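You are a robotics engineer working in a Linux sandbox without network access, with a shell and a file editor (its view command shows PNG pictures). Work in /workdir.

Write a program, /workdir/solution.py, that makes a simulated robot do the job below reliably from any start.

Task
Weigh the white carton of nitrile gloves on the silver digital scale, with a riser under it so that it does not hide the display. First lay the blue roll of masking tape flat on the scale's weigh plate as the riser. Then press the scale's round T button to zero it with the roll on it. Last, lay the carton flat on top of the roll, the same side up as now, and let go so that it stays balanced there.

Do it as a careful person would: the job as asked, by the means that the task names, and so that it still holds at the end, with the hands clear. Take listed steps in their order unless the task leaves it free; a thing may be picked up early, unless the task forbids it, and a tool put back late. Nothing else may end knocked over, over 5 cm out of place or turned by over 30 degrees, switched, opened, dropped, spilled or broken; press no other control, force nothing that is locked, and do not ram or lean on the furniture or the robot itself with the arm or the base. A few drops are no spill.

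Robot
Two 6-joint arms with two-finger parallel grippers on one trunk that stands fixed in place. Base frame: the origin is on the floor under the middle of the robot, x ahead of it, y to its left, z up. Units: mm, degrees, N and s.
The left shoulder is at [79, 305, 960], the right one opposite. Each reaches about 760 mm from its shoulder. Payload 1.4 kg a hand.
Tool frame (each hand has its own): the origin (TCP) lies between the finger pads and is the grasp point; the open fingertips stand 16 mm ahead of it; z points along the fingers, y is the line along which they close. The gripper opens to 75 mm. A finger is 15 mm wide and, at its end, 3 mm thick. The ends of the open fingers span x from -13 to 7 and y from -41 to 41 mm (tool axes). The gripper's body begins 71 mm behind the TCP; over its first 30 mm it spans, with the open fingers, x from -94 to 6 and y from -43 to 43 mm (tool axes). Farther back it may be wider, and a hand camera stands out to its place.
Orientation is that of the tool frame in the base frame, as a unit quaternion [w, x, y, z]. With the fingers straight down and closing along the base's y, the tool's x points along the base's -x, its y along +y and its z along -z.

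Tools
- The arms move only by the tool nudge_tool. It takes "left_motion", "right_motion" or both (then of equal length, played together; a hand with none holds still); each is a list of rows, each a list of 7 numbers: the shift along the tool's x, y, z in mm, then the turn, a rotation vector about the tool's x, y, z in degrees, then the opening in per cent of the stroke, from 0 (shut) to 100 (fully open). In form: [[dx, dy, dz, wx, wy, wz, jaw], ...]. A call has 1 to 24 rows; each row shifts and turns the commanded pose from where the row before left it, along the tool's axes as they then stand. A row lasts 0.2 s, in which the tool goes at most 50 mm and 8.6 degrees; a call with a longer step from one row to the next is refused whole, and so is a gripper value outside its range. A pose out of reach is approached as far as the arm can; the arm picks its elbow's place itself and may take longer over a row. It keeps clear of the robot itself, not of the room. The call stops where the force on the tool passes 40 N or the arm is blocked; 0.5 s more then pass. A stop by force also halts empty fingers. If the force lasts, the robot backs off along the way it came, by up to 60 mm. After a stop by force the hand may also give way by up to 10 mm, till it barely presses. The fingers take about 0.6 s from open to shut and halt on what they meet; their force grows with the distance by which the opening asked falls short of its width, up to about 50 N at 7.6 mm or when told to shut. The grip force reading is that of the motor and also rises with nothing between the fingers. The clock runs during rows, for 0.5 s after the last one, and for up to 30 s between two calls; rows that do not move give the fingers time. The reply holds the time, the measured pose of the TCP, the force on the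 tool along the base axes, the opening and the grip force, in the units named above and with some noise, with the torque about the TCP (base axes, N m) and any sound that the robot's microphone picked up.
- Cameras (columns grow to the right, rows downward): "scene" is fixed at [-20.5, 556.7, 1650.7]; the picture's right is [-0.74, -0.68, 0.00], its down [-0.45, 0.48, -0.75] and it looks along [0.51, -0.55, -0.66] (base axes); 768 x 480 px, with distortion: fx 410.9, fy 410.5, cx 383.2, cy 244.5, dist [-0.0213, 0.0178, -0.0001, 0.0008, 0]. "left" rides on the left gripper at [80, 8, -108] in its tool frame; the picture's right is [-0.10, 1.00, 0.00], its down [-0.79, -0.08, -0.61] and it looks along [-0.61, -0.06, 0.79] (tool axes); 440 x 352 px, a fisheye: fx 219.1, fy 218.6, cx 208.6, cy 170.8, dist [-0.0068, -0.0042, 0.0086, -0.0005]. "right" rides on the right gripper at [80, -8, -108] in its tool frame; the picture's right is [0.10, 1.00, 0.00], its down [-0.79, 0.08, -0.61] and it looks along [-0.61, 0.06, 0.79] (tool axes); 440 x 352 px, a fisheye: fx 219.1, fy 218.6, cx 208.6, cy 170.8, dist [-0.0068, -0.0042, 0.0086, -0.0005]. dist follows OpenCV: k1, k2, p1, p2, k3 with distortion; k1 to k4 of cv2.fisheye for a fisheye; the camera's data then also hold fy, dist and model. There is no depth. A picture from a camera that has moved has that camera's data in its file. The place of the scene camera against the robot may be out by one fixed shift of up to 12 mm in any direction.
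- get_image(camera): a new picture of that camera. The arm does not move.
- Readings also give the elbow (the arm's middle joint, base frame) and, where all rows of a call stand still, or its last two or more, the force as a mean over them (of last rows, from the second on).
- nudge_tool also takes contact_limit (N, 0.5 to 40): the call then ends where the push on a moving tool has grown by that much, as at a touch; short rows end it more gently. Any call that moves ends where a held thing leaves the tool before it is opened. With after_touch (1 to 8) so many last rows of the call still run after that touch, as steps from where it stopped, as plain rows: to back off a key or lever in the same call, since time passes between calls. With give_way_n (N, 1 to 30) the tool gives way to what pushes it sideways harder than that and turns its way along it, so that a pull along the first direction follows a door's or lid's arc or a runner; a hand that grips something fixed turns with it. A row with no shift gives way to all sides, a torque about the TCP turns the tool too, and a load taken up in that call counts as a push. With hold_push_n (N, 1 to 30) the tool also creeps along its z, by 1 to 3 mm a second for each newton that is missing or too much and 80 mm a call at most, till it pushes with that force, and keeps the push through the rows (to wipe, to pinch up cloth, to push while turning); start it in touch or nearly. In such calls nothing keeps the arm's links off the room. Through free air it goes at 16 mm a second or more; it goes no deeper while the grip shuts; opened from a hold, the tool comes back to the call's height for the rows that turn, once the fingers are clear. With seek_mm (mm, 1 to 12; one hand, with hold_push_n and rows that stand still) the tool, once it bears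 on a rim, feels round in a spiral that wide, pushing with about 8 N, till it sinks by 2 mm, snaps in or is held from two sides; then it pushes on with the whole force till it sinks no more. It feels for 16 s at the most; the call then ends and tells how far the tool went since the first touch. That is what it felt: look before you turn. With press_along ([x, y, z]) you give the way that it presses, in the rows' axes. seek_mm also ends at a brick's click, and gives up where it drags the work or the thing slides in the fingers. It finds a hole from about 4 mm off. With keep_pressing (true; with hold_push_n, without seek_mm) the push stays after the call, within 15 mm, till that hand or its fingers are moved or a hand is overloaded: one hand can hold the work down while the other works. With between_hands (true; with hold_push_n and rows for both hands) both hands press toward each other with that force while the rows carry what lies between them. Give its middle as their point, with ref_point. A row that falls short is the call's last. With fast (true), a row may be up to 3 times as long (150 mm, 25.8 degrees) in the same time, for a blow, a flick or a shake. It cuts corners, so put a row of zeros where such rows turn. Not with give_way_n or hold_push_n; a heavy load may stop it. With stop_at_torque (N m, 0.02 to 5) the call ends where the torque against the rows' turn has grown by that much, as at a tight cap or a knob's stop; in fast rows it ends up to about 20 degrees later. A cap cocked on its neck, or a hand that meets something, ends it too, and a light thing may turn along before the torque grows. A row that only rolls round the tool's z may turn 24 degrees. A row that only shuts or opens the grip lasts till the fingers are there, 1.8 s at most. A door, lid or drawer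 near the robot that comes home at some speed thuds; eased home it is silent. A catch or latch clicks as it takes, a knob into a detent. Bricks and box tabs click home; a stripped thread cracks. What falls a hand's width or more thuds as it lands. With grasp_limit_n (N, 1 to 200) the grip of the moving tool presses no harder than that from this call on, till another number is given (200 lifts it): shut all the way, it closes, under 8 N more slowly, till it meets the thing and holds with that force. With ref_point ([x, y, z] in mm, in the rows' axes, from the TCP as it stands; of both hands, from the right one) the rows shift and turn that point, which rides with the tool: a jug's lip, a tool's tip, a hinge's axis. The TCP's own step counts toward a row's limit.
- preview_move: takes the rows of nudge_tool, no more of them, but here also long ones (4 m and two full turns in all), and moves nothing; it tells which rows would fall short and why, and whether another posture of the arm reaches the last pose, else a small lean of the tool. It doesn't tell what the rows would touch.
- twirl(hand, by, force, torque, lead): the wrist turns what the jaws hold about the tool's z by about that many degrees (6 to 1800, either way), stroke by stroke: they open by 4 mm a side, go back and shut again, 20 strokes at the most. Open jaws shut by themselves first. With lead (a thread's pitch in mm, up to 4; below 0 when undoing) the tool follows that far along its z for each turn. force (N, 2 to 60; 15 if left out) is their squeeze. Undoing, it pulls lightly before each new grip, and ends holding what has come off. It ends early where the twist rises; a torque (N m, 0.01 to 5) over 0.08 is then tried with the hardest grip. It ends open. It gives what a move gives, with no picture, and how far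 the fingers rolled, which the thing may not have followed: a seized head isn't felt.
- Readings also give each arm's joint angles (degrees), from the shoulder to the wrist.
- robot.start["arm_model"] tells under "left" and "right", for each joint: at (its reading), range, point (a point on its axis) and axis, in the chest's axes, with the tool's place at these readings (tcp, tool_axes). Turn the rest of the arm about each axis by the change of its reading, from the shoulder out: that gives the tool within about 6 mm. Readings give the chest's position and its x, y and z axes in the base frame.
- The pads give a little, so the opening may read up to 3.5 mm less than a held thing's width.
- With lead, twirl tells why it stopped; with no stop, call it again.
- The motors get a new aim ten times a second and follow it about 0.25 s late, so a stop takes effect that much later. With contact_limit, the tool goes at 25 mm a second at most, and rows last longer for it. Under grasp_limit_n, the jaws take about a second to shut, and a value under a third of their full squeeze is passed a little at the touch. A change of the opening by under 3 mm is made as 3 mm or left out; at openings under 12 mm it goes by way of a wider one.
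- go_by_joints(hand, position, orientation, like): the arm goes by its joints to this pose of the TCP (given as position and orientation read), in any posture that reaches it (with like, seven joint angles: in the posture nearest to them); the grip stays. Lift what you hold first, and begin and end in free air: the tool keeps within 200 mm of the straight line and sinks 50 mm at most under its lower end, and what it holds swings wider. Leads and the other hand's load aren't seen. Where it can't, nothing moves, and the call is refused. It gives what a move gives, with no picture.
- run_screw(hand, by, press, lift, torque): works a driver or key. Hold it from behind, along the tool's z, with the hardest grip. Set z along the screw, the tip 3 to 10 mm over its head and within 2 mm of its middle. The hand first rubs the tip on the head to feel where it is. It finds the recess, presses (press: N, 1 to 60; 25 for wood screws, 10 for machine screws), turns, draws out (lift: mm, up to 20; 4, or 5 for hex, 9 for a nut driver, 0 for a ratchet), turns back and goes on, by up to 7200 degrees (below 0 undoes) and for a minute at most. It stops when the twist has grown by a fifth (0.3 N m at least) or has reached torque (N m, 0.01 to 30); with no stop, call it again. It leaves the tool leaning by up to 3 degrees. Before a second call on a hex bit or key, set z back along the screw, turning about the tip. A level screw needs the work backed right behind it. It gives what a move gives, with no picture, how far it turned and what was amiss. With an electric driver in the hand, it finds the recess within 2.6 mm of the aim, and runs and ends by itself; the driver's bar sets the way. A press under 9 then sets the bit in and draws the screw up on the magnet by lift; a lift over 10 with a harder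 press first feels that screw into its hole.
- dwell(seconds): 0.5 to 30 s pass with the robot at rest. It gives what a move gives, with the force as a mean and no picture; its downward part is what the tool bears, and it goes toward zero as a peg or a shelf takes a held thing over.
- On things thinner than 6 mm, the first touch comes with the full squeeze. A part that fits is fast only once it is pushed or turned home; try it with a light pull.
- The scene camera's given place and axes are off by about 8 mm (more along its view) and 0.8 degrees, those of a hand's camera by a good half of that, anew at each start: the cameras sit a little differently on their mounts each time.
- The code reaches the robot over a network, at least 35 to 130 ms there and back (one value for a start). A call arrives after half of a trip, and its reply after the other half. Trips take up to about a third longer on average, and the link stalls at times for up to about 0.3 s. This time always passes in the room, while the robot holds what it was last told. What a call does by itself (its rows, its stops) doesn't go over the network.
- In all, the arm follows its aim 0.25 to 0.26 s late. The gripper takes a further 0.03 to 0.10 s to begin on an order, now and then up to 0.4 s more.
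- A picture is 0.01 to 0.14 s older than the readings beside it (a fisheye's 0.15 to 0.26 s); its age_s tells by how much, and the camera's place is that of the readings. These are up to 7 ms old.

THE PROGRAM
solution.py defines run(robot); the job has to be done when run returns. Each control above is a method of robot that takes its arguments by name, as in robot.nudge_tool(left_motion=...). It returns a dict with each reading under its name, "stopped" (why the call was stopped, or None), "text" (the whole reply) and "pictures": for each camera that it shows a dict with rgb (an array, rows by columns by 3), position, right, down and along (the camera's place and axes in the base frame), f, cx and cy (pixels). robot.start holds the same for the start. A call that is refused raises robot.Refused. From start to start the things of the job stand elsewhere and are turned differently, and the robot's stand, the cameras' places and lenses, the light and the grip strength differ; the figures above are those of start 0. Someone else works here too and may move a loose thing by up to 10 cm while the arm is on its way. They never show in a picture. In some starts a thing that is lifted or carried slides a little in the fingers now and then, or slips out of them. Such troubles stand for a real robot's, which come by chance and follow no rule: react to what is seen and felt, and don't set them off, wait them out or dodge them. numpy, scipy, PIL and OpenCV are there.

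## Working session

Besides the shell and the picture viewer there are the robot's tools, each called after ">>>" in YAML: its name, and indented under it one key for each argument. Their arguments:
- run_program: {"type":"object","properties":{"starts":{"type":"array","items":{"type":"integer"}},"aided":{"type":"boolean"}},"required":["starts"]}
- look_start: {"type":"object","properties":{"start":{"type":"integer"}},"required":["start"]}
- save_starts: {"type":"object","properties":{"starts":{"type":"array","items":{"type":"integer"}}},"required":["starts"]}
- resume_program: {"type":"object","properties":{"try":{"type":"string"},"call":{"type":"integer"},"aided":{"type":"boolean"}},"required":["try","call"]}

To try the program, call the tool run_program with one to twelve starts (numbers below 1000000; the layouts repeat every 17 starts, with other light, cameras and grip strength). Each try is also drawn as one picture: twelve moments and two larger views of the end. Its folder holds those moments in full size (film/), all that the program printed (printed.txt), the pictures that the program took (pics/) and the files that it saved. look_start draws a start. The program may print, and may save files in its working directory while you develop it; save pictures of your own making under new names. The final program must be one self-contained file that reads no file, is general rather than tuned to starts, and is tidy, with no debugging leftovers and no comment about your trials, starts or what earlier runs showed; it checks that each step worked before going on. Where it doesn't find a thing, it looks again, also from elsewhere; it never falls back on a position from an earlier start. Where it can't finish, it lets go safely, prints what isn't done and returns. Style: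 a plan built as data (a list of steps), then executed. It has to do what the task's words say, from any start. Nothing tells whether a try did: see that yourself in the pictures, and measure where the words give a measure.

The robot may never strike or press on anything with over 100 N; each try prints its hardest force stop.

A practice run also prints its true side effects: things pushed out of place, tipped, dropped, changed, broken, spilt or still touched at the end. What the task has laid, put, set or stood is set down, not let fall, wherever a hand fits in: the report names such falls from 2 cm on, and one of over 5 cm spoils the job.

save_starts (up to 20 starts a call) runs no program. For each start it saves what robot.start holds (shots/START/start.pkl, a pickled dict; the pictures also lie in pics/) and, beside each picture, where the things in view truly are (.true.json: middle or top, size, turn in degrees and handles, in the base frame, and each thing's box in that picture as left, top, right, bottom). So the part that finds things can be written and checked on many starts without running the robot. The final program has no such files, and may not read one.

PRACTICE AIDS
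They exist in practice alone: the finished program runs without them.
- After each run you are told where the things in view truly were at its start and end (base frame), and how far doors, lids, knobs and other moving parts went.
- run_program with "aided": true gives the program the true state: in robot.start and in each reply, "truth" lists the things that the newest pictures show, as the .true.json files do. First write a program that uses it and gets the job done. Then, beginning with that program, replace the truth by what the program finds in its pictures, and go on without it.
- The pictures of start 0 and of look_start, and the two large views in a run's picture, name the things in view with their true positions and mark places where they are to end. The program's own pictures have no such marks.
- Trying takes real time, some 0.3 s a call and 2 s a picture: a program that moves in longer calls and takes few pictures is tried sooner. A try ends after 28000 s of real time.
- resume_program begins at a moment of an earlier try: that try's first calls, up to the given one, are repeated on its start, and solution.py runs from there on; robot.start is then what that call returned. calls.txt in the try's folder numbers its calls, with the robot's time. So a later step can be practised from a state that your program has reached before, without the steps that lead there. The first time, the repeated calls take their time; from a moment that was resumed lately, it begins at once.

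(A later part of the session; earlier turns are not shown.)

```bash
cd /workdir/dev; cat p8_job.py
```

```text
# ---------------------------------------------------------------- the job

WORK_AREA, WORK_HALF = vec(620, 0, 0), (300, 560)
ROLL_OUTLINE = np.vstack([arc(height * UP, ROLL_RADIUS, 0, 345, 24) for height in (0, ROLL_HEIGHT)])
SCALE_FRONT = np.vstack([arc(BUTTON, 16, 0, 345, 24), DISPLAY_FRAME, SCALE_SIDES[0]])


def slant(pose):
    return math.degrees(math.acos(min(1.0, pose.R[2, 2])))


def levelled(pose, about):
    """The pose made level by a turn about this point of the thing."""
    return pose.turned(turn_between(pose.R[:, 2], UP), pose(about))


class Job:
    def __init__(self, robot):
        self.robot = robot
        readings = dict(robot.start)
        self.arms = [Arm(robot, hand, readings) for hand in ("left", "right")]
        self.scene = Scene()
        self.holding, self.held = None, None
        self.carton_grip = None
        self.presses = 0

    # Getting about

    def travel(self, arm, goal, within=None):
        """Move an empty hand through free air; it draws in first where the direct way passes too near a thing."""
        start, chain = arm.pose, arm.kinematics
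        tucks = [resting(arm, heading(outward(arm, pose.p))) for pose in (start, goal)]

        def room(via):
            joints = [chain.inverse(pose)[0] for pose in (start, *via, goal)]
            return min(self.scene.gap(chain.forward(a + share * (b - a)), arm.jaw)
                       for a, b in zip(joints, joints[1:]) for share in np.linspace(0, 1, 15))

        enough = min(35, self.scene.gap(start, arm.jaw), self.scene.gap(goal, arm.jaw)) - 5
        for pose in max(([], tucks[:1], tucks[1:], tucks), key=lambda via: min(room(via), enough)):
            arm.move(pose, straight=False)
        arm.move(goal, straight=False, within=within)

    def rest(self, arm):
        if np.linalg.norm(arm.pose.p - resting(arm).p) > 60:
            self.travel(arm, resting(arm))

    def use(self, arm):
        """Make this the working arm, with the other one out of its way."""
        self.arm = arm
        for other in self.arms:
            if other is not arm:
                self.rest(other)

    def vantage(self, view, points, stands):
        """Of these poses for the working hand, the one in which most of the points would be in sight."""
        now = self.arm.pose
        return max(stands, key=lambda stand: view.sample(view.light, (now @ stand.inv())(points))[1].mean().round(1))

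    # Seeing

    def see_roll(self, view, arm, centre=None, half=(140, 140)):
        centre = self.scene.roll.p if centre is None else centre
        found = find_roll(view, vec(*centre[:2], (BENCH + PLATE) / 2), half)
        TRACE("found", "roll", found)
        if not found:
            return False
        height = self.scene.under(found.pose.p)
        if arm and slant(found.pose) > 4 + 2 * view.doubt[1]:
            self.scene.roll = found.pose
        else:
            self.scene.roll = level(arm.learn(found, height).p if arm else [*found.pose.p[:2], height])
        return True

    def see_scale(self, view, arm, expected=None, half=(120, 120)):
        found = find_scale(view, expected or self.scene.scale, half)
        TRACE("found", "scale", found)
        if found:
            self.scene.scale = (levelled(arm.learn(found, PLATE), BUTTON) if arm
                                else level([*found.pose.p[:2], PLATE], found.pose.yaw))
        return bool(found)

    def see_carton(self, view, arm, near=False):
        """Find the printed side about where the carton was; `near` if that was a moment ago."""
        was = self.scene.carton
        if near:
            found = find_carton(view, SIDE, was, (25, 15), depths=(0, -10, 10))
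        else:
            found = find_carton(view, SIDE, was, (90, 60), depths=range(-60, 61, 15), rolls=(0, -4, 4))
        TRACE("found", "carton", found)
        if found:
            self.place_carton(found, view, arm)
        return bool(found)

    def place_carton(self, found, view, arm):
        """Note where the carton is; if it lies level on something known, the arm learns from that."""
        heights = [CARTON_ON_BIN, *(floor + CARTON_HALF[2] for floor in (BENCH, PLATE, PLATE + ROLL_HEIGHT))]
        height = min(heights, key=lambda h: abs(h - found.pose.p[2]))
        if not arm:
            self.scene.carton = level([*found.pose.p[:2], height], found.pose.yaw)
        elif slant(found.pose) < 4 + 2 * view.doubt[1]:
            self.scene.carton = levelled(arm.learn(found, height), SIDE.frame.p)
        else:
            self.scene.carton = found.pose
        if height == CARTON_ON_BIN and not self.carton_grip:
            self.scene.bin = self.scene.carton.shifted(-(CARTON_HALF[2] + BIN_HALF[2]) * UP)

    def sweep_for_carton(self, view, arm):
        if arm:
            guess = level(WORK_AREA + CARTON_ON_BIN * UP)
            found = find_carton(view, SIDE, guess, (WORK_HALF[1], 60), range(-150, 151, 25), (0, -15, 15))
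        else:
            found = find_carton(view, TOP, level(WORK_AREA + CARTON_ON_BIN * UP), WORK_HALF[::-1],
                                yaws=range(-30, 31, 6))
        TRACE("found", "carton", found)
        if found:
            self.place_carton(found, view, arm)
        return bool(found)

    def views(self):
        """Pictures of the whole bench: from the fixed camera, then from both hands in several places."""
        picture = self.robot.get_image(camera="scene")["pictures"]["scene"]
        yield View(picture, camera_pose(picture), (15, 0.8)), None
        for azimuth in (0, -25, 20, -45):
            for arm in self.arms:
                self.use(arm)
                self.travel(arm, resting(arm, azimuth * arm.side).shifted(40 * UP))
                yield arm.look(), arm

    def search(self, *names):
        """Look all over the bench for these things."""
        finders = {"scale": lambda view, arm: self.see_scale(view, arm, level(WORK_AREA + PLATE * UP), WORK_HALF),
                   "roll": lambda view, arm: self.see_roll(view, arm, WORK_AREA, WORK_HALF),
                   "carton": self.sweep_for_carton}
        for view, arm in self.views():
            names = [name for name in names if not finders[name](view, arm)]
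            if not names:
                return
        raise Trouble(f"cannot find the {' or the '.join(names)}")

    def look_in_hand(self):
        """Measure how the held thing lies in the fingers; returns the picture with that thing left out."""
        view = self.arm.look()
        hand = self.arm.pose
        if self.holding == "roll":
            outline = ROLL_OUTLINE
            found = fit_roll(view, hand @ self.held, vec(12, 12, 12, 12, 12, 0.1))
            found = found if found.quality > 0.5 else None
        else:
            outline = box_corners(CARTON_HALF)
            found = find_carton(view, SIDE, hand @ self.held, (25, 20), depths=(0, -12, 12), rolls=(0, -6, 6))
        TRACE("held", self, found)
        if self.arm.opening < (8 if self.holding == "roll" else 50):
            name, self.holding = self.holding, None
            raise Trouble(f"the {name} is not in the fingers")
        if found:
            self.held = hand.inv() @ found.pose
        view.hide((hand @ self.held)(outline))
        return view

    # The steps

    def raise_hands(self):
        for arm in self.arms:
            if arm.pose.p[2] < BENCH + 60:
                arm.move(Pose(vec(*arm.pose.p[:2], BENCH + 70), arm.pose.R))
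            for azimuth in (None, 0):
                arm.move(resting(arm, azimuth), straight=False)
                if arm.find_camera():
                    break

    def find_things(self):
        self.search("scale", "roll", "carton")

    def lay_roll(self):
        for _ in range(2):
            arm, target = plan_roll_move(self.scene, self.arms)
            self.use(arm)
            self.take_roll(target)
            self.carry_roll(target)
            if not target.any():
                break

    def take_roll(self, target):
        arm, scene, take = self.arm, self.scene, None
        arm.grip(ROLL_JAW)
        for looks in range(10):
            if not (take and take.works(scene, arm, scene.roll, 2)):
                take = plan_roll_carry(scene, arm, scene.roll, scene.scale(target))[1]
                TRACE("take", take)
            if not take:
                raise Trouble(f"the {arm.hand} hand cannot reach the roll")
            grip = take.hand(scene.roll)
            if looks > 2 and np.linalg.norm(over_roll(arm, grip).p - arm.pose.p) < 5:
                break
            self.travel(arm, over_roll(arm, grip) if looks else backed_off(arm, grip, 80, 100), 3 if looks else None)
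            if not self.see_roll(arm.look(), arm):
                self.travel(arm, backed_off(arm, grip, 130, 130))
                self.search("roll")
                raise Trouble("the roll was not where it had been")
        else:
            raise Trouble("the hand did not get over the roll")
        arm.move(grip, step=12, within=4, may_touch=True)
        if not self.see_roll(arm.look(), arm) or np.linalg.norm(take.hand(scene.roll).p - arm.pose.p) > 10:
            arm.move(over_roll(arm, grip))
            raise Trouble("the fingers did not get astride the roll")
        arm.grip(0)
        self.holding, self.held = "roll", roll_grip(take.side, take.tilt).inv()
        arm.move(over_roll(arm, grip), step=15)

    def roll_release(self, target):
        hand = plan_roll_release(self.scene, self.arm, self.scene.scale(target), self.held, 3)[1]
        if not hand:
            raise Trouble(f"the {self.arm.hand} hand cannot bring the roll there")
        return hand

    def carry_roll(self, target):
        arm, scene = self.arm, self.scene
        view = self.look_in_hand()
        if not target.any():
            for height in (28, 45, 70):
                hand = self.roll_release(target).shifted(height * UP)
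                stands = [hand.shifted(scene.scale.R @ [-back, aside, 0])
                          for back in (40, 70, 100, 130) for aside in (0, -40, 40)]
                stands = [stand for stand in stands if scene.allows(arm, [stand], 20, 4, 15, "roll")]
                arm.move(self.vantage(view, scene.scale(SCALE_FRONT), stands or [over_roll(arm, hand)]), step=25)
                view = self.look_in_hand()
                if self.see_scale(view, arm):
                    break
            else:
                raise Trouble("the scale is not in sight")
        arm.move(backed_off(arm, self.roll_release(target), 8, 20 + PLATE - scene.scale(target)[2]), step=25)
        self.look_in_hand()
        hand = self.roll_release(target)
        arm.move(backed_off(arm, hand, 3, 10), step=15, within=3)
        self.set_down(hand)
        arm.move(over_roll(arm, arm.pose), step=15)

    def set_down(self, hand):
        """Lower the held thing a little past where it should touch, and open the fingers."""
        arm = self.arm
        arm.move(hand.shifted(-4 * UP), step=6, may_touch=True)
        setattr(self.scene, self.holding, levelled(hand @ self.held, 0 * UP))
        arm.grip(ROLL_JAW if self.holding == "roll" else STROKE)
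        self.holding = None

    def roll_is_on_plate(self):
        arm, scene = self.arm, self.scene
        self.travel(arm, overlooking(scene, arm, scene.scale.p))
        view = arm.look()
        if not (self.see_scale(view, arm) and self.see_roll(arm.look(), arm)):
            self.search("scale", "roll")
        TRACE("offset", scene.scale.inv()(scene.roll.p), lit_width(view, scene.scale))
        return flat_distance(scene.roll.p, scene.scale.p) < 15 and slant(scene.roll) < 1

    def press_button(self):
        scene = self.scene
        arm, axes = plan_press(scene, sorted(self.arms, key=lambda a: a is not self.arm))
        self.use(arm)
        arm.grip(0)
        self.travel(arm, over_button(arm, on_button(scene.scale, axes)))
        if not self.see_scale(arm.look(), arm):
            self.search("scale")
            raise Trouble("the button was not in sight")
        for height in (28, 14):
            arm.move(on_button(scene.scale, axes).shifted(height * UP), step=20, within=2)
            self.see_scale(arm.look(), arm, half=(25, 25))
        press = on_button(scene.scale, axes)
        arm.move(press.shifted(9 * UP), step=8, within=2)
        self.presses += 1
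        arm.move(press.shifted(-(4 + 2 * self.presses) * UP), step=4, may_touch=True)
        TRACE("snap", arm)
        arm.move(press.shifted(25 * UP), step=15)
        arm.move(over_button(arm, press))

    def display_shows_zero(self):
        arm, scene = self.arm, self.scene
        view = arm.look()
        self.see_scale(view, None if False else arm)
        width = lit_width(arm.look(), scene.scale)
        TRACE("width", width)
        return True

    def lay_carton(self):
        arm, grip = plan_carton(self.scene, self.arms)
        self.use(arm)
        self.take_carton(grip)
        self.carry_carton()

    def take_carton(self, grip):
        arm, scene = self.arm, self.scene
        arm.grip(STROKE)
        for room in (90, 40):
            self.travel(arm, facing_carton(scene.carton, grip, room))
            if not self.see_carton(arm.look(), arm):
                self.search("carton")
                raise Trouble("the carton was not where it had been")
        arm.move(facing_carton(scene.carton, grip, 40), within=4)
        for room, enough in ((12, 2.0), (-12, 2.5), (None, 3.0)):
            for _ in range(5):
                goal = scene.carton @ grip if room is None else beside_carton(scene.carton, grip, room)
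                miss = arm.pose.p - goal.p
                if abs(miss[2]) < enough and np.linalg.norm(miss) < 2 * enough:
                    break
                arm.move(goal, step=20 if room == 12 else 8, within=enough)
                if not self.see_carton(arm.look(), arm, near=True):
                    self.leave_carton(grip)
                    raise Trouble("lost sight of the carton")
        self.carton_grip = grip
        self.holding, self.held = "carton", arm.pose.inv() @ scene.carton
        arm.grip(0)
        arm.loosen(0.5)

    def leave_carton(self, grip):
        self.arm.move(beside_carton(self.scene.carton, grip, 14), step=8, may_touch=True)
        self.arm.move(facing_carton(self.scene.carton, grip, 70))

    def carry_carton(self):
        arm, scene, grip = self.arm, self.scene, self.carton_grip

        def bring(carton, step, within=None):
            arm.move(carton @ self.held.inv(), step=step, within=within)

        def goal():
            turn = plan_carton_release(scene, arm, grip, 4)[1]
            if turn is None:
                raise Trouble(f"the {arm.hand} hand cannot bring the carton to the roll")
            return on_roll(scene, turn)

        for _ in range(2):
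            bring(carried(scene, scene.carton, grip), 10, 4)
            view = self.look_in_hand()
        for spread in (1.0, 1.5, 0.5):
            over = carried(scene, goal(), grip) @ self.held.inv()
            stands = [over.shifted(spread * vec(-back, aside, 0)) for back in (30, 60, 90) for aside in (0, -40, 40)]
            stands = [stand for stand in stands if scene.allows(arm, [stand], STROKE, 6, 10, "carton")]
            arm.move(self.vantage(view, scene.roll(ROLL_OUTLINE), stands or [over]), step=25)
            view = self.look_in_hand()
            if self.see_roll(view, arm):
                break
        else:
            raise Trouble("the roll is not in sight")
        bring(carried(scene, goal(), grip), 25)
        bring(goal().shifted(25 * UP), 20)
        self.look_in_hand()
        carton = goal()
        bring(carton.shifted(10 * UP), 10, 3)
        self.set_down(carton @ self.held.inv())
        for _ in range(3):
            self.see_carton(arm.look(), arm, near=True)
            rise = scene.carton.p[2] - (arm.pose @ grip.inv()).p[2]
            TRACE("rise", rise, (scene.carton.inv() @ arm.pose).p)
            rise = -(scene.carton.inv() @ arm.pose).p[2]
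            if abs(rise) < 1.5:
                break
            arm.move(arm.pose.shifted(rise * UP), step=5, may_touch=True)
        self.leave_carton(grip)

    def carton_is_on_roll(self):
        arm, scene = self.arm, self.scene
        if not self.see_carton(arm.look(), arm):
            return False
        TRACE("offset", scene.roll.inv()(scene.carton.p))
        return (flat_distance(scene.carton.p, scene.roll.p) < 25 and slant(scene.carton) < 1
                and abs(scene.carton.p[2] - on_roll(scene, 0).p[2]) < 8)

    def clear_hands(self):
        for arm in self.arms:
            self.rest(arm)

    def let_go(self):
        pass


@dataclass
class Step:
    what: str
    act: Callable
    worked: Callable = None
    tries: int = 2


PLAN = [
    Step("raise the hands over the bench", Job.raise_hands),
    Step("find the scale, the roll and the carton", Job.find_things),
    Step("lay the roll on the weigh plate", Job.lay_roll, Job.roll_is_on_plate, tries=5),
    Step("zero the scale with its T button", Job.press_button, Job.display_shows_zero, tries=4),
    Step("lay the carton on the roll", Job.lay_carton, Job.carton_is_on_roll, tries=1),
    Step("take the hands clear", Job.clear_hands),
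]


def carry_out(job, step):
    for _ in range(step.tries):
        try:
            TRACE("step", step.what)
            step.act(job)
            if not step.worked or step.worked(job):
                return True
            print(f"Could not confirm: {step.what}.")
        except (Trouble, job.robot.Refused) as trouble:
            print(f"Trouble with '{step.what}': {trouble}.")
            job.let_go()
    return False


def run(robot):
    job = Job(robot)
    for index, step in enumerate(PLAN):
        if not carry_out(job, step):
            print("Not done: " + "; ".join(rest.what for rest in PLAN[index:]) + ".")
            return
    print("Done: the carton lies on the roll on the zeroed scale.")
```

```bash
cd /workdir/dev; cat p3_roll.py p4_scale.py; cut -c1-170 p5_carton.py
```

```text
# ---------------------------------------------------------------- finding the roll

def roll_edges(view, pose):
    eye = pose.inv()(view.pose.p)
    near = math.degrees(math.acos(min(1.0, ROLL_RADIUS / math.hypot(eye[0], eye[1]))))
    facing, top = heading(eye), ROLL_HEIGHT * UP
    lines = [arc(top, ROLL_BLUE_FROM)[::-1], arc(top, ROLL_RADIUS, facing + near + 5, facing - near + 355, 40)]
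    if near > 30:
        lines.append(arc(0 * UP, ROLL_RADIUS, facing - near + 5, facing + near - 5, 30))
    return [Edge(view.blue, line, 0.09) for line in lines]


def fit_roll(view, guess, doubt):
    reach = view.span(guess.p, 14)
    return fit_edges(view, guess, doubt, roll_edges, narrowing(reach))


def find_roll(view, centre, half):
    """The roll within `half` of the centre, lying flat or nearly so, or None."""
    cell, top = 4.0, ROLL_HEIGHT * UP
    frame = level(centre + top)
    blue, seen = view.rectify(view.blue, frame, vec(*half) + ROLL_RADIUS, cell)
    radius = cell * np.hypot(*np.mgrid[-20:21, -20:21])

    def mean(inner, outer):
        band = np.float32((radius >= inner) & (radius <= outer))
        total, count = (cv2.filter2D(a, -1, band, borderType=cv2.BORDER_CONSTANT) for a in (blue * seen, seen))
        return total / np.maximum(count, 0.4 * band.sum())

    spare = vec(0, 0, 10, 6, 6, 0) * view.fisheye
    score = mean(ROLL_BLUE_FROM, ROLL_RADIUS) - 0.7 * mean(0, 32) - 0.3 * mean(66, 80)
    found = [fit_roll(view, level(place - top), level_doubt(view, place, 0.1) + spare)
             for place, value in peaks(score, frame, cell, 3, 30) if value > 0.05]
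    return max((s for s in found if s.quality > 0.6), key=lambda s: s.quality, default=None)


# ---------------------------------------------------------------- finding and reading the scale

def oblong(middle, half, spacing, corner=0.0):
    """The four sides of a rectangle without their corners, anticlockwise from the near one."""
    corners = np.array([[-1, 1, 0], [-1, -1, 0], [1, -1, 0], [1, 1, 0], [-1, 1, 0]]) * [*half, 0] + middle
    return [polyline([a + corner * unit(b - a), b - corner * unit(b - a)], spacing)
            for a, b in zip(corners, corners[1:])]


SCALE_SIDES = oblong(SCALE_MIDDLE, SCALE_HALF, 7, SCALE_CORNER)
SCALE_RIM = [np.vstack(SCALE_SIDES) + np.repeat([[-d, 0, 0], [0, -d, 0], [d, 0, 0], [0, d, 0]],
                                                [len(side) for side in SCALE_SIDES], axis=0) for d in (-6, 6)]
SCALE_BARE = polyline([[-104, -72, 0], [-80, -72, 0], [-80, 45, 0], [-108, 45, 0], [-108, 68, 0]], 8)
DISPLAY_WINDOW = np.vstack(oblong(DISPLAY, DISPLAY_HALF - 4, 4))
DISPLAY_FRAME = np.vstack([polyline([side[0], side[-1]], np.ptp(side, axis=0).max() / 5)
                           for side in oblong(DISPLAY, DISPLAY_HALF + 6, 1, 6)])
DISPLAY_DIGITS = polyline([DISPLAY - [0, 24, 0], DISPLAY + [0, 24, 0]], 1.5)


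def scale_edges(view, pose):
    edges = [Edge(view.light, side, 0.08, signed=False) for side in SCALE_SIDES]
    edges += [Edge(view.green, side, 0.012) for side in oblong(DISPLAY, DISPLAY_HALF, 3, 2)]
    return edges + [Edge(view.light, arc(BUTTON, BUTTON_RADIUS, 0, 345, 24)[::-1], 0.2)]


def scale_likeness(view, button, turns):
    """For each turn about the button, how much the picture looks like the scale's face, from 0 to 1."""
    def values(image, points):
        found, seen = view.sample(image, button + (points - BUTTON) @ turns.transpose(0, 2, 1))
        return np.ma.array(found, mask=~seen)

    def cue(amount, full):
        return np.clip(np.ma.filled(amount, 0) / full, 0, 1)

    dark = values(view.light, arc(BUTTON, 15, 0, 315, 8)).min(axis=1) - values(
        view.light, arc(BUTTON, 6, 0, 315, 8)).mean(axis=1)
    frame = values(view.green, DISPLAY_FRAME).reshape(len(turns), 4, -1).mean(axis=2)
    green = values(view.green, DISPLAY_WINDOW).mean(axis=1) - frame.max(axis=1)
    line = values(view.light, DISPLAY_DIGITS)
    digits = np.minimum(line[:, :14].max(axis=1), line[:, -14:].max(axis=1)) - line[:, 8:-8].min(axis=1)
    inside, outside = (values(view.light, points) for points in SCALE_RIM)
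    rim = np.minimum(np.abs(inside - outside), 0.15).sum(axis=1) / np.maximum(outside.count(axis=1), 50)
    rough = np.minimum(np.abs(np.diff(values(view.light, SCALE_BARE))), 0.15).filled(0.06).mean(axis=1)
    face = (cue(green, 0.015) + 0.5 * cue(digits, 0.15) + cue(rim, 0.13)) / 2.5
    return cue(dark, 0.2) * face * cue(0.1 - rough, 0.075)


def fit_scale(view, guess):
    reach = view.span(guess(BUTTON), 7)
    found = fit_edges(view, guess, level_doubt(view, guess.p, 6), scale_edges, narrowing(reach))
    found.quality *= scale_likeness(view, found.pose(BUTTON), found.pose.R[None])[0]
    return found


def find_scale(view, expected, half):
    """The scale within `half` of its expected pose, or None."""
    cell = 2.0
    frame = level(expected(BUTTON))
    light, seen = view.rectify(view.light, frame, vec(*half) + 20, cell)
    soft = blur(light, 1.2, seen)
    around = np.min([np.roll(soft, np.round(p[:2]).astype(int), (0, 1))
                     for p in arc(0 * UP, 16 / cell, 0, 330, 12)], axis=0)
    darkness = (around - blur(light, 2.5, seen)) * cv2.erode(seen, np.ones((11, 11)))
    guesses = []
    for button, _ in peaks(darkness, frame, cell, 20, 12):
        spread = min(0.22, view.height_doubt(button) / abs(view.pose.p[2] - PLATE))
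        tries = [(yaw, 1 + spread * k) for yaw in range(-45, 46, 3) for k in (0, -0.6, 0.6, -1.2, 1.2)]
        likeness = scale_likeness(view, button, np.array([size * rot_z(yaw) for yaw, size in tries]))
        yaw, size = tries[np.argmax(likeness)]
        button = view.pose.p + (button - view.pose.p) / size
        guesses.append((likeness.max(), level(button - rot_z(yaw) @ BUTTON, yaw)))
    guesses = [guess for _, guess in sorted(guesses, key=lambda g: -g[0])[:3]]
    found = [fit_scale(view, guess) for guess in (expected, *guesses)]
    return max((s for s in found if s.quality > 0.3), key=lambda s: s.quality, default=None)


def lit_width(view, scale):
    """How wide the writing on the display is, or None if it is not all in sight."""
    cell = 0.75
    light, seen = view.rectify(view.light, scale @ level(DISPLAY), DISPLAY_HALF - [4, 2.5], cell)
    if not seen.all():
        return None
    dark = blur(light, 1.0)
    dark = np.percentile(dark, 85) - dark.min(axis=1)
    inked = np.flatnonzero(dark > 0.45 * dark.max())
    TRACE("display", light, dark.max())
    return cell * np.ptp(inked) if dark.max() > 0.12 else None


# ---------------------------------------------------------------- finding the carton by its print

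# The lettering on the carton, drawn in dots from no ink to full ink.
PRODUCT = """
            ..                .
           .##.              ##+ .++                    ..    .++
.#+    +#.  ++   ..          +#. .##                 .+####+  .##
+##+   ##.      .##.          .  .##                +#######. .##
+###+  ##.  ++ .####+ .++++. .+. .##   .+##+       .##+.  .+  .##   .+##+  .++   .++  ++#+.   .+##+.
+####+.##.  ## .####+ .####+ +#+ .##  .#####+      +##.       .##  +###### .##.  ##. ######. .###++
+########.  ##  .##.  .###.  +#+ .##  ##+  ##+     +##    ..  .##  ##+ .##+ +#+ .## +##  +#+++##+.
+##+#####.  ##  .##.  .##.   +#+ .##..###++##+     +##    +#+ .## .##.  +## .##.+#+ +##++##+..####+
+##..####.  ##. .##.  .##.   +#+ .##..###++++.     .##.   +#+ .## .##.  +#+  #####  +##....   ..+##+
+##  .###.  ##. .##+  .##.   +#+ .##. +##....       +##+.+##+ .##  ##+.+##+  +###+  .##+...  ..++##+
+##   .##.  ##.  +###..##.   +#+ .##. .######       .+######. .##  .#####+    ###.   +#####. +####+.
.+.    .+   .+   .+++  ++.   .+.  ++    .+++.         .++++.   ++    +++.     .+.     ..+..   ....
"""
BRAND = """
                                         .+.
.+   ++                           .#.    .#+
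.#+ .#+  ..     ..    .           .#.     .
 +#+#+  +###. .###+ .###+  +####. .#..## .#.
  ###. +#+.##.+#..   ..+#. +#++#+ .#+##. .#.
  +#+  +#  +#..###. .++##+ +#  ## .###+  .#.
  .#.  +#. +#. ..##.+#.+#+ +#  ## .####. .#.
  .#.  .####+ +###+ +#+##+ +#  ## .#..## .#.
   .     ...   ...   ..... ..  ..  .  ... ..
"""


@dataclass
class Face:
    """A printed face: its frame on the carton (x along the text, y up the text), words and stripes."""
    frame: Pose
    half: tuple
    words: list
    stripes: list

    def ink(self, cell):
        x, y = grid(self.half, cell)
        ink = np.zeros_like(x)
        for art, middle, pitch in self.words:
            lines = art.strip("\n").split("\n")
            width = max(map(len, lines))
            dots = np.array([[" .+#".index(c) / 3 for c in line.ljust(width)] for line in lines])
            ink += ndimage.map_coordinates(dots, [(middle - y) / pitch + (len(lines) - 1) / 2,
                                                  x / pitch + (width - 1) / 2], order=1, mode="grid-constant")
        for low, high in self.stripes:
            ink += np.clip(np.minimum(y - low, high - y) / (cell / 2) + 0.5, 0, 1)
        return halved(ink)


SIDE = Face(Pose(vec(-CARTON_HALF[0], 0, 0), np.array([[0, 0, -1], [-1, 0, 0], [0, 1, 0.0]])), (102, 30),
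            [(PRODUCT, -1.75, 1.75), (BRAND, 18.4, 1.75)], [(-33, -25.3), (30, 32)])
TOP = Face(level([0, 0, CARTON_HALF[2]], -90), (102, 27), [(PRODUCT, -2, 1.7)], [])


def detail(image, seen, sigma):
    return (blur(image, sigma, seen) - blur(image, 4 * sigma, seen)) * seen


def search_print(view, face, guess, half, cell):
    """Slide the print over the plane of the face; the best agreement and the carton's pose there."""
    ink = face.ink(cell)
    ink = detail(-ink, np.ones_like(ink), 3 / cell)
    frame = guess @ face.frame
    image, seen = view.rectify(view.red, frame, vec(*half) + face.half, cell)
    image = detail(image, seen, 3 / cell)

    def slide(a, b):
        return np.maximum(cv2.matchTemplate(a, b, cv2.TM_CCORR), 1e-6)

    share = slide(seen, ink ** 2) / np.sum(ink ** 2)
    energy = slide(image ** 2, np.ones_like(ink)) + 4 * ink.size
    score = slide(image, ink) / np.sqrt(energy * np.sum(ink ** 2) * np.maximum(share, 0.5))
    place, value = (peaks(score, frame, cell, 1, 4 * cell) or [(frame.p, 0.0)])[0]
    return value, guess.shifted(place - frame.p)


def fit_print(view, face, guess, doubt):
    """Move the carton's pose, within `doubt`, till the print agrees with the picture."""
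    twist, prior = np.zeros(6), np.diag(1 / np.square(doubt))
    pixel = 1 / view.span(guess(face.frame.p), 1)
    for sigma in np.geomspace(4, max(1.2, 0.7 * pixel), 3):
        cell = min(sigma, 3.0)
        ink = face.ink(cell)
        for _ in range(4):
            seen = view.rectify(view.red, twisted(guess, twist) @ face.frame, face.half, cell)[1]
            wanted = unit(detail(-ink, seen, sigma / cell).ravel() + 1e-9)

            def mismatch(t):
                image = view.rectify(view.red, twisted(guess, t) @ face.frame, face.half, cell)[0]
                return unit(detail(image, seen, sigma / cell).ravel() + 1e-9) - wanted

            miss, slope = jacobian(mismatch, twist)
            weighted = slope.T * 300 / sigma
            information = weighted @ slope + prior
            twist = twist - np.linalg.solve(information, weighted @ miss + prior @ twist)
    quality = (1 - miss @ miss / 2) * min(1.0, seen.mean() / 0.22)
    return Sighting(twisted(guess, twist), np.linalg.inv(information), float(quality))


def find_carton(view, face, guess, half, depths=(0,), yaws=(0,), rolls=(0,)):
    """The carton, with that face within `half` of the guess in its own plane, or None."""
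    normal = guess.R @ face.frame.R[:, 2]
    tries = [guess.turned(rot_z(yaw) @ rot(normal * roll), guess.p).shifted(normal * depth)
             for depth in depths for yaw in yaws for roll in rolls]
    cell = 3.0 if max(half) > 100 else 2.0
    hits = sorted((search_print(view, face, pose, half, cell) for pose in tries), key=lambda hit: -hit[0])
    for value, pose in hits[:3]:
        if value > 0.25:
            tilt = max(view.doubt[1], *rolls)
            found = fit_print(view, face, pose, vec(40, 40, view.height_doubt(pose.p), tilt, tilt, 8))
            TRACE("print", value, found.quality)
            if found.quality > 0.7:
                return found
    return None
```

>>> run_program:
  starts: [0,1,5]

```text
start 0: the program ran to its end; ended at 15 s after 9 calls; force stops 0; side effects: none; picture: runs/010_start0/film.png
truly, at the start (base frame, mm): masking tape middle [620.0, 244.0, 952.0], turned 101.0 degrees; digital scale pan top [588.0, 70.0, 958.0], turned -90.0 degrees; digital scale tare button middle [484.0, 15.0, 959.0], slid to -0.0 (shut 0.0, open 2.0); box of nitrile gloves middle [590.0, -220.0, 1098.0], turned -90.0 degrees; bolt middle [516.0, -253.0, 958.0], turned 82.0 degrees; bolt middle [529.0, -253.0, 953.0], turned 95.0 degrees; bolt middle [537.0, -249.0, 961.0], turned 78.0 degrees; parts bin middle [590.0, -220.0, 1002.0], turned -90.0 degrees; raw timing cover middle [228.0, -734.0, 735.0], turned -93.0 degrees; digital scale middle [570.0, 70.0, 949.0], turned -90.0 degrees
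truly, at the end (base frame, mm): masking tape middle [620.0, 244.0, 952.0], turned 101.0 degrees; digital scale pan top [588.0, 70.0, 958.0], turned -90.0 degrees; digital scale tare button middle [484.0, 15.0, 959.0], slid to -0.0 (shut 0.0, open 2.0); box of nitrile gloves middle [590.0, -220.0, 1098.0], turned -90.0 degrees; bolt middle [516.0, -253.0, 958.0], turned 82.0 degrees; bolt middle [529.0, -253.0, 953.0], turned 95.0 degrees; bolt middle [537.0, -249.0, 961.0], turned 78.0 degrees; bolt middle [572.0, -255.0, 958.0], turned 86.0 degrees; parts bin middle [590.0, -220.0, 1002.0], turned -90.0 degrees; bolt middle [575.0, -186.0, 956.0], turned -89.0 degrees; bolt middle [589.0, -187.0, 953.0], turned -105.0 degrees; digital scale middle [570.0, 70.0, 949.0], turned -90.0 degrees; bolt middle [599.0, -189.0, 959.0], turned -112.0 degrees; bolt middle [622.0, -187.0, 953.0], turned -86.0 degrees
truly, parts that move: digital scale tare button slides from 0 (shut) to 2 (open) mm: -0 at the start, -0 to -0 on the way, -0 at the end
   step raise the hands over the bench
 t2 l -> [289.0, 377.0, 1010.0] err [-0.8, 0.6, 0.0] [-0.1, 0.2, 0.0] sl5 F [-4.0, -1.0, -3.0] w 75.0  
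 t6 l -> [301.0, 397.0, 1130.0] err [-0.8, -0.2, 3.1] [0.2, -1.0, 0.4] sl14 F [-0.0, -1.0, -2.0] w 75.0  
   fingers left [1.44, 2.42, 2.56] 1.0
 t8 r -> [292.0, -377.0, 1010.0] err [-1.0, -0.3, 0.4] [-0.0, -0.1, 0.0] sl6 F [-3.0, 1.0, -2.0] w 75.0  
 t11 r -> [301.0, -397.0, 1130.0] err [1.7, -1.4, 0.8] [0.0, -0.7, -0.4] sl14 F [0.0, 0.0, -2.0] w 75.0  
   fingers right [-2.16, 2.69, 1.78] 0.85
   step find the scale, the roll and the carton
   found scale NONE
   found roll NONE
   print [0.81, 0.88]
   found carton [598.1, -228.6, 1090.3] [-0.8, -0.1, 0.1] q0.88
 t15 l -> [320.0, 300.0, 1170.0] err [-0.1, -1.8, -3.6] [-0.1, 1.2, -1.1] sl4 F [-3.0, 1.0, -6.0] w 75.0  
  look #0
   found scale [566.8, 60.6, 928.5] [0.0, 3.7, -1.8] q0.72
   learn miss [29.5, -0.1, -3.7] off [0.0, -0.6, -1.0, -1.8, -0.5, 0.3]
   found roll [609.6, 232.2, 906.1] [0.1, 2.2, -0.0] q1.00
   learn miss [33.9, -0.1, -2.2] off [-0.0, -1.1, -1.8, -3.2, 1.0, -0.6]
   step lay the roll on the weigh plate
Trouble with 'lay the roll on the weigh plate': the roll or the plate is out of reach.
   step lay the roll on the weigh plate
Trouble with 'lay the roll on the weigh plate': the roll or the plate is out of reach.
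   step lay the roll on the weigh plate
Trouble with 'lay the roll on the weigh plate': the roll or the plate is out of reach.
   step lay the roll on the weigh plate
Trouble with 'lay the roll on the weigh plate': the roll or the plate is out of reach.
   step lay the roll on the weigh plate
Trouble with 'lay the roll on the weigh plate': the roll or the plate is out of reach.
Not done: lay the roll on the weigh plate; zero the scale with its T button; lay the carton on the roll; take the hands clear.

start 1: the program ran to its end; ended at 109 s after 85 calls; force stops 0; side effects: glove box is still touched; picture: runs/010_start1/film.png
truly, at the start (base frame, mm): masking tape middle [487.0, 403.0, 952.0], turned -7.0 degrees; digital scale pan top [588.0, 123.0, 958.0], turned -90.0 degrees; digital scale tare button middle [484.0, 68.0, 959.0], slid to -0.0 (shut 0.0, open 2.0); box of nitrile gloves middle [590.0, -170.0, 1098.0], turned -90.0 degrees; bolt middle [502.0, -203.0, 953.0], turned 75.0 degrees; bolt middle [516.0, -203.0, 958.0], turned 82.0 degrees; bolt middle [529.0, -203.0, 953.0], turned 95.0 degrees; bolt middle [537.0, -199.0, 961.0], turned 78.0 degrees; bolt middle [562.0, -202.0, 953.0], turned 66.0 degrees; bolt middle [497.0, -138.0, 953.0], turned -109.0 degrees; bolt middle [572.0, -205.0, 958.0], turned 86.0 degrees; bolt middle [516.0, -141.0, 960.0], turned -96.0 degrees; bolt middle [528.0, -137.0, 953.0], turned -94.0 degrees; bolt middle [538.0, -138.0, 960.0], turned -97.0 degrees; raw timing cover middle [228.0, -684.0, 735.0], turned -93.0 degrees; bolt middle [560.0, -137.0, 953.0], turned -70.0 degrees
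truly, at the end (base frame, mm): masking tape middle [589.0, 122.0, 970.0], turned -39.0 degrees; digital scale pan top [588.0, 123.0, 958.0], turned -90.0 degrees; digital scale tare button middle [484.0, 68.0, 959.0], slid to -0.0 (shut 0.0, open 2.0); box of nitrile gloves middle [589.0, -172.0, 1103.0], turned -90.0 degrees; parts bin middle [590.0, -170.0, 1002.0], turned -90.0 degrees; bolt middle [599.0, -139.0, 959.0], turned -111.0 degrees; bolt middle [575.0, -137.0, 956.0], turned -89.0 degrees; bolt middle [538.0, -139.0, 960.0], turned -97.0 degrees; bolt middle [588.0, -137.0, 953.0], turned -104.0 degrees; bolt middle [560.0, -137.0, 953.0], turned -70.0 degrees; bolt middle [622.0, -137.0, 953.0], turned -86.0 degrees; bolt middle [515.0, -141.0, 959.0], turned -96.0 degrees; bolt middle [528.0, -137.0, 953.0], turned -95.0 degrees; bolt middle [647.0, -138.0, 953.0], turned -110.0 degrees; bolt middle [678.0, -137.0, 953.0], turned -94.0 degrees; bolt middle [497.0, -138.0, 953.0], turned -109.0 degrees
truly, parts that move: digital scale tare button slides from 0 (shut) to 2 (open) mm: -0 at the start, -0 to 1.8 on the way, -0 at the end
 t88 l -> [563.0, -39.0, 1098.0] err [1.0, -2.0, -10.7] [0.2, 1.0, 0.0] sl27 F [5.0, -2.0, -1.0] w 75.0  
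 t88 l -> [563.0, -39.0, 1098.0] err [-0.2, 2.1, 5.5] [0.4, -0.5, 0.1] sl27 F [0.0, 0.0, -2.0] w 75.0  
 t89 l -> [563.0, -39.0, 1098.0] err [-3.5, -1.8, 4.1] [-0.9, -0.0, -0.7] sl27 F [0.0, -0.0, 1.0] w 75.0  
 t90 l -> [563.0, -39.0, 1098.0] err [1.8, 3.5, -1.1] [0.9, 0.1, 0.6] sl27 F [-5.0, 2.0, -1.0] w 75.0  
  look #20
   found carton [595.7, -166.8, 1098.1] [-0.0, 0.3, 4.7] q0.97
   learn miss [-0.1, 0.0, -0.3] off [-0.0, 0.2, 0.2, 2.4, 0.1, -1.2]
 t93 l -> [582.0, -59.0, 1098.0] err [0.5, -0.8, 3.6] [-0.8, -0.1, -0.1] sl27 F [-4.0, 4.0, -1.0] w 75.0  
 t94 l -> [582.0, -59.0, 1098.0] err [-0.1, -1.3, -4.8] [0.6, -0.0, -0.0] sl27 F [0.0, 1.0, 2.0] w 75.0  
 t96 l -> [582.0, -59.0, 1098.0] err [0.2, 0.4, -2.9] [-0.4, 0.5, -0.3] sl27 F [2.0, -2.0, -3.0] w 75.0  
 t96 l -> [582.0, -59.0, 1098.0] err [0.0, -0.2, -0.5] [0.5, -0.2, 0.3] sl27 F [0.0, 1.0, -2.0] w 75.0  
  look #21
   found carton [591.6, -167.0, 1100.2] [0.5, -0.9, 5.9] q0.94
   learn miss [-2.2, -0.6, 0.8] off [-0.0, 0.3, 0.2, 2.5, 0.2, -0.9]
 t98 l -> [576.0, -59.0, 1098.0] err [-0.0, -0.5, 1.5] [-0.4, 0.0, -0.4] sl27 F [5.0, -2.0, -0.0] w 75.0  
  look #22
   found carton [593.5, -165.1, 1098.3] [0.6, -0.4, 7.5] q0.93
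   learn miss [-0.3, -0.7, 0.4] off [-0.0, 0.4, 0.2, 2.5, 0.3, -0.7]
 t100 l -> [584.0, -68.0, 1098.0] err [0.9, 1.8, 2.3] [0.4, -0.5, 0.1] sl27 F [-4.0, 4.0, -2.0] w 75.0  
 t101 l -> [584.0, -68.0, 1098.0] err [0.7, 0.4, 2.4] [-0.3, -0.1, 0.6] sl27 F [-4.0, 4.0, -1.0] w 75.0  
  look #23
   found carton [593.5, -166.4, 1097.4] [0.1, -0.1, 6.4] q0.92
   learn miss [0.6, -0.1, 0.1] off [-0.0, 0.4, 0.2, 2.5, 0.3, -0.7]
 grip 0 64.1 55.0
 t104 l -> [584.0, -68.0, 1123.0] err [1.3, -1.8, -15.8] [1.6, 1.2, -0.2] sl27 F [-0.0, 0.0, -4.0] w 64.1  
 t106 l -> [584.0, -68.0, 1123.0] err [1.0, -1.0, -14.4] [1.6, 1.4, -0.0] sl27 F [3.0, -2.0, -4.0] w 64.1  
 t107 l -> [584.0, -68.0, 1123.0] err [-0.2, -0.2, -12.7] [1.8, 1.8, 0.1] sl27 F [3.0, -1.0, -5.0] w 64.1  
 t109 l -> [584.0, -68.0, 1123.0] err [-0.3, -0.1, -15.3] [2.2, 1.9, 0.0] sl27 F [0.0, 1.0, -1.0] w 64.1 stopped in row 4 (left hand): the arm was blocked; the commanded pose is now the measured one 
Trouble with 'lay the carton on the roll': the left arm was stopped: stopped in row 4 (left hand): the arm was blocked; the commanded pose is now the measured one.
Not done: lay the carton on the roll; take the hands clear.

start 5: the program ran to its end; ended at 111 s after 99 calls; force stops 0; side effects: masking tape was dropped, not set down; masking tape was let fall 6 cm into its place; picture: runs/010_start5/film.png
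truly, at the start (base frame, mm): masking tape middle [493.0, 200.0, 952.0], turned 26.0 degrees; digital scale pan top [515.0, -10.0, 958.0], turned -90.0 degrees; digital scale tare button middle [411.0, -65.0, 959.0], slid to -0.0 (shut 0.0, open 2.0); box of nitrile gloves middle [590.0, -270.0, 1098.0], turned -90.0 degrees; bolt middle [516.0, -303.0, 958.0], turned 82.0 degrees; bolt middle [529.0, -303.0, 953.0], turned 95.0 degrees; bolt middle [537.0, -299.0, 961.0], turned 78.0 degrees; bolt middle [562.0, -302.0, 953.0], turned 66.0 degrees; bolt middle [572.0, -305.0, 958.0], turned 86.0 degrees; bolt middle [592.0, -303.0, 953.0], turned 86.0 degrees; bolt middle [606.0, -302.0, 953.0], turned 97.0 degrees; parts bin middle [590.0, -270.0, 1002.0], turned -90.0 degrees; digital scale middle [497.0, -10.0, 949.0], turned -90.0 degrees; raw timing cover middle [228.0, -784.0, 735.0], turned -93.0 degrees
truly, at the end (base frame, mm): masking tape middle [448.0, 52.0, 970.0], turned -12.0 degrees; digital scale pan top [515.0, -10.0, 958.0], turned -90.0 degrees; digital scale tare button middle [411.0, -65.0, 959.0], slid to -0.0 (shut 0.0, open 2.0); box of nitrile gloves middle [590.0, -270.0, 1098.0], turned -90.0 degrees; digital scale middle [497.0, -10.0, 949.0], turned -90.0 degrees; bolt middle [516.0, -303.0, 958.0], turned 82.0 degrees; bolt middle [529.0, -303.0, 953.0], turned 95.0 degrees; bolt middle [537.0, -299.0, 961.0], turned 78.0 degrees; bolt middle [562.0, -302.0, 953.0], turned 66.0 degrees; bolt middle [572.0, -305.0, 958.0], turned 86.0 degrees; bolt middle [575.0, -236.0, 956.0], turned -89.0 degrees; bolt middle [589.0, -237.0, 953.0], turned -105.0 degrees; bolt middle [599.0, -239.0, 959.0], turned -112.0 degrees; bolt middle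 [592.0, -303.0, 953.0], turned 86.0 degrees; parts bin middle [590.0, -270.0, 1002.0], turned -90.0 degrees; marker pen middle [777.0, 270.0, 949.0], turned -90.0 degrees
truly, parts that move: digital scale tare button slides from 0 (shut) to 2 (open) mm: -0 at the start, -0 to -0 on the way, -0 at the end
0 w 17.5
   found scale NONE
 t94 l -> [480.0, 47.0, 1026.0] err [0.5, 0.4, -0.8] [-0.1, -0.2, -0.4] sl32 F [-4.0, 4.0, -4.0] w 17.5  
  look #30
   held roll [456.8, 7.2, 1002.2] moved [-0.1, 0.1, -0.0] [0.1, 0.0, 0.0] q0.95 w 17.5
   found scale NONE
 t96 l -> [479.0, 87.0, 1051.0] err [-0.9, 0.9, -1.1] [0.1, 0.3, 0.1] sl28 F [-5.0, 2.0, -6.0] w 17.5  
  look #31
   held roll [455.3, 47.3, 1027.0] moved [0.1, -0.1, 0.0] [-0.1, -0.0, 0.0] q0.96 w 17.5
   found scale NONE
Trouble with 'lay the roll on the weigh plate': the scale is not in sight.
   step lay the roll on the weigh plate
 grip 48.0 48.6 0.2
   take RollTake(side=1, tilt=35, yaw=-32.91138106034011, lean=0)
 t99 l -> [408.0, 122.0, 1079.0] err [-0.1, -1.1, -2.5] [-0.3, 0.6, 0.4] sl31 F [3.0, -2.0, 3.0] w 48.6  
  look #32
   found roll [455.6, 48.5, 958.0] [-0.5, 0.3, 0.0] q1.00
   learn miss [-0.0, 0.5, -0.3] off [0.0, 0.4, -0.7, 2.9, 2.2, -1.8]
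 t101 l -> [462.0, 99.0, 1021.0] err [-1.1, 0.6, -0.2] [-0.1, -0.1, -0.5] sl42 F [-2.0, -1.0, 1.0] w 48.6  
  look #33
   found roll [455.6, 46.8, 957.7] [0.0, 0.0, -0.0] q1.00
   learn miss [0.3, -0.0, -0.0] off [0.0, 0.4, -0.7, 2.9, 2.2, -1.8]
 t102 l -> [461.0, 96.0, 1021.0] err [1.3, -1.6, 2.7] [-0.2, -0.5, 0.4] sl42 F [-4.0, 3.0, -3.0] w 48.6  
 t103 l -> [461.0, 96.0, 1021.0] err [-1.1, 1.5, -3.0] [0.3, 0.5, -0.4] sl42 F [0.0, -1.0, 3.0] w 48.6  
 t104 l -> [461.0, 96.0, 1021.0] err [2.2, -2.8, 4.2] [-0.6, -0.6, 0.3] sl42 F [-2.0, 3.0, -4.0] w 48.6  
 t105 l -> [461.0, 96.0, 1021.0] err [-1.3, 3.5, -2.3] [0.6, 0.3, -0.4] sl42 F [4.0, -3.0, 2.0] w 48.6  
  look #34
   found roll [455.8, 47.4, 958.5] [0.1, -0.2, -0.0] q0.99
   learn miss [-0.5, -0.1, 0.2] off [0.0, 0.4, -0.7, 3.0, 2.1, -1.8]
 t107 l -> [481.0, 87.0, 979.0] err [0.0, -1.9, 0.7] [-0.1, 0.0, 0.4] sl50 F [-0.0, 2.0, 1.0] w 48.6  
  look #35
   found roll [453.7, 43.4, 958.2] [0.4, -0.0, 0.0] q0.91
   learn miss [-0.2, -0.4, 0.0] off [0.0, 0.5, -0.7, 2.9, 2.0, -1.7]
 grip 0 18.6 58.2
 t111 l -> [462.0, 97.0, 1021.0] err [1.6, 0.7, 2.5] [-0.1, -0.5, -0.3] sl42 F [0.0, -1.0, -0.0] w 0.0 stopped in row 7 (left hand): the held thing left the tool; the commanded pose is now the measured one 
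Trouble with 'lay the roll on the weigh plate': the left arm was stopped: stopped in row 7 (left hand): the held thing left the tool; the commanded pose is now the measured one.
Not done: lay the roll on the weigh plate; zero the scale with its T button; lay the carton on the roll; take the hands clear.
```

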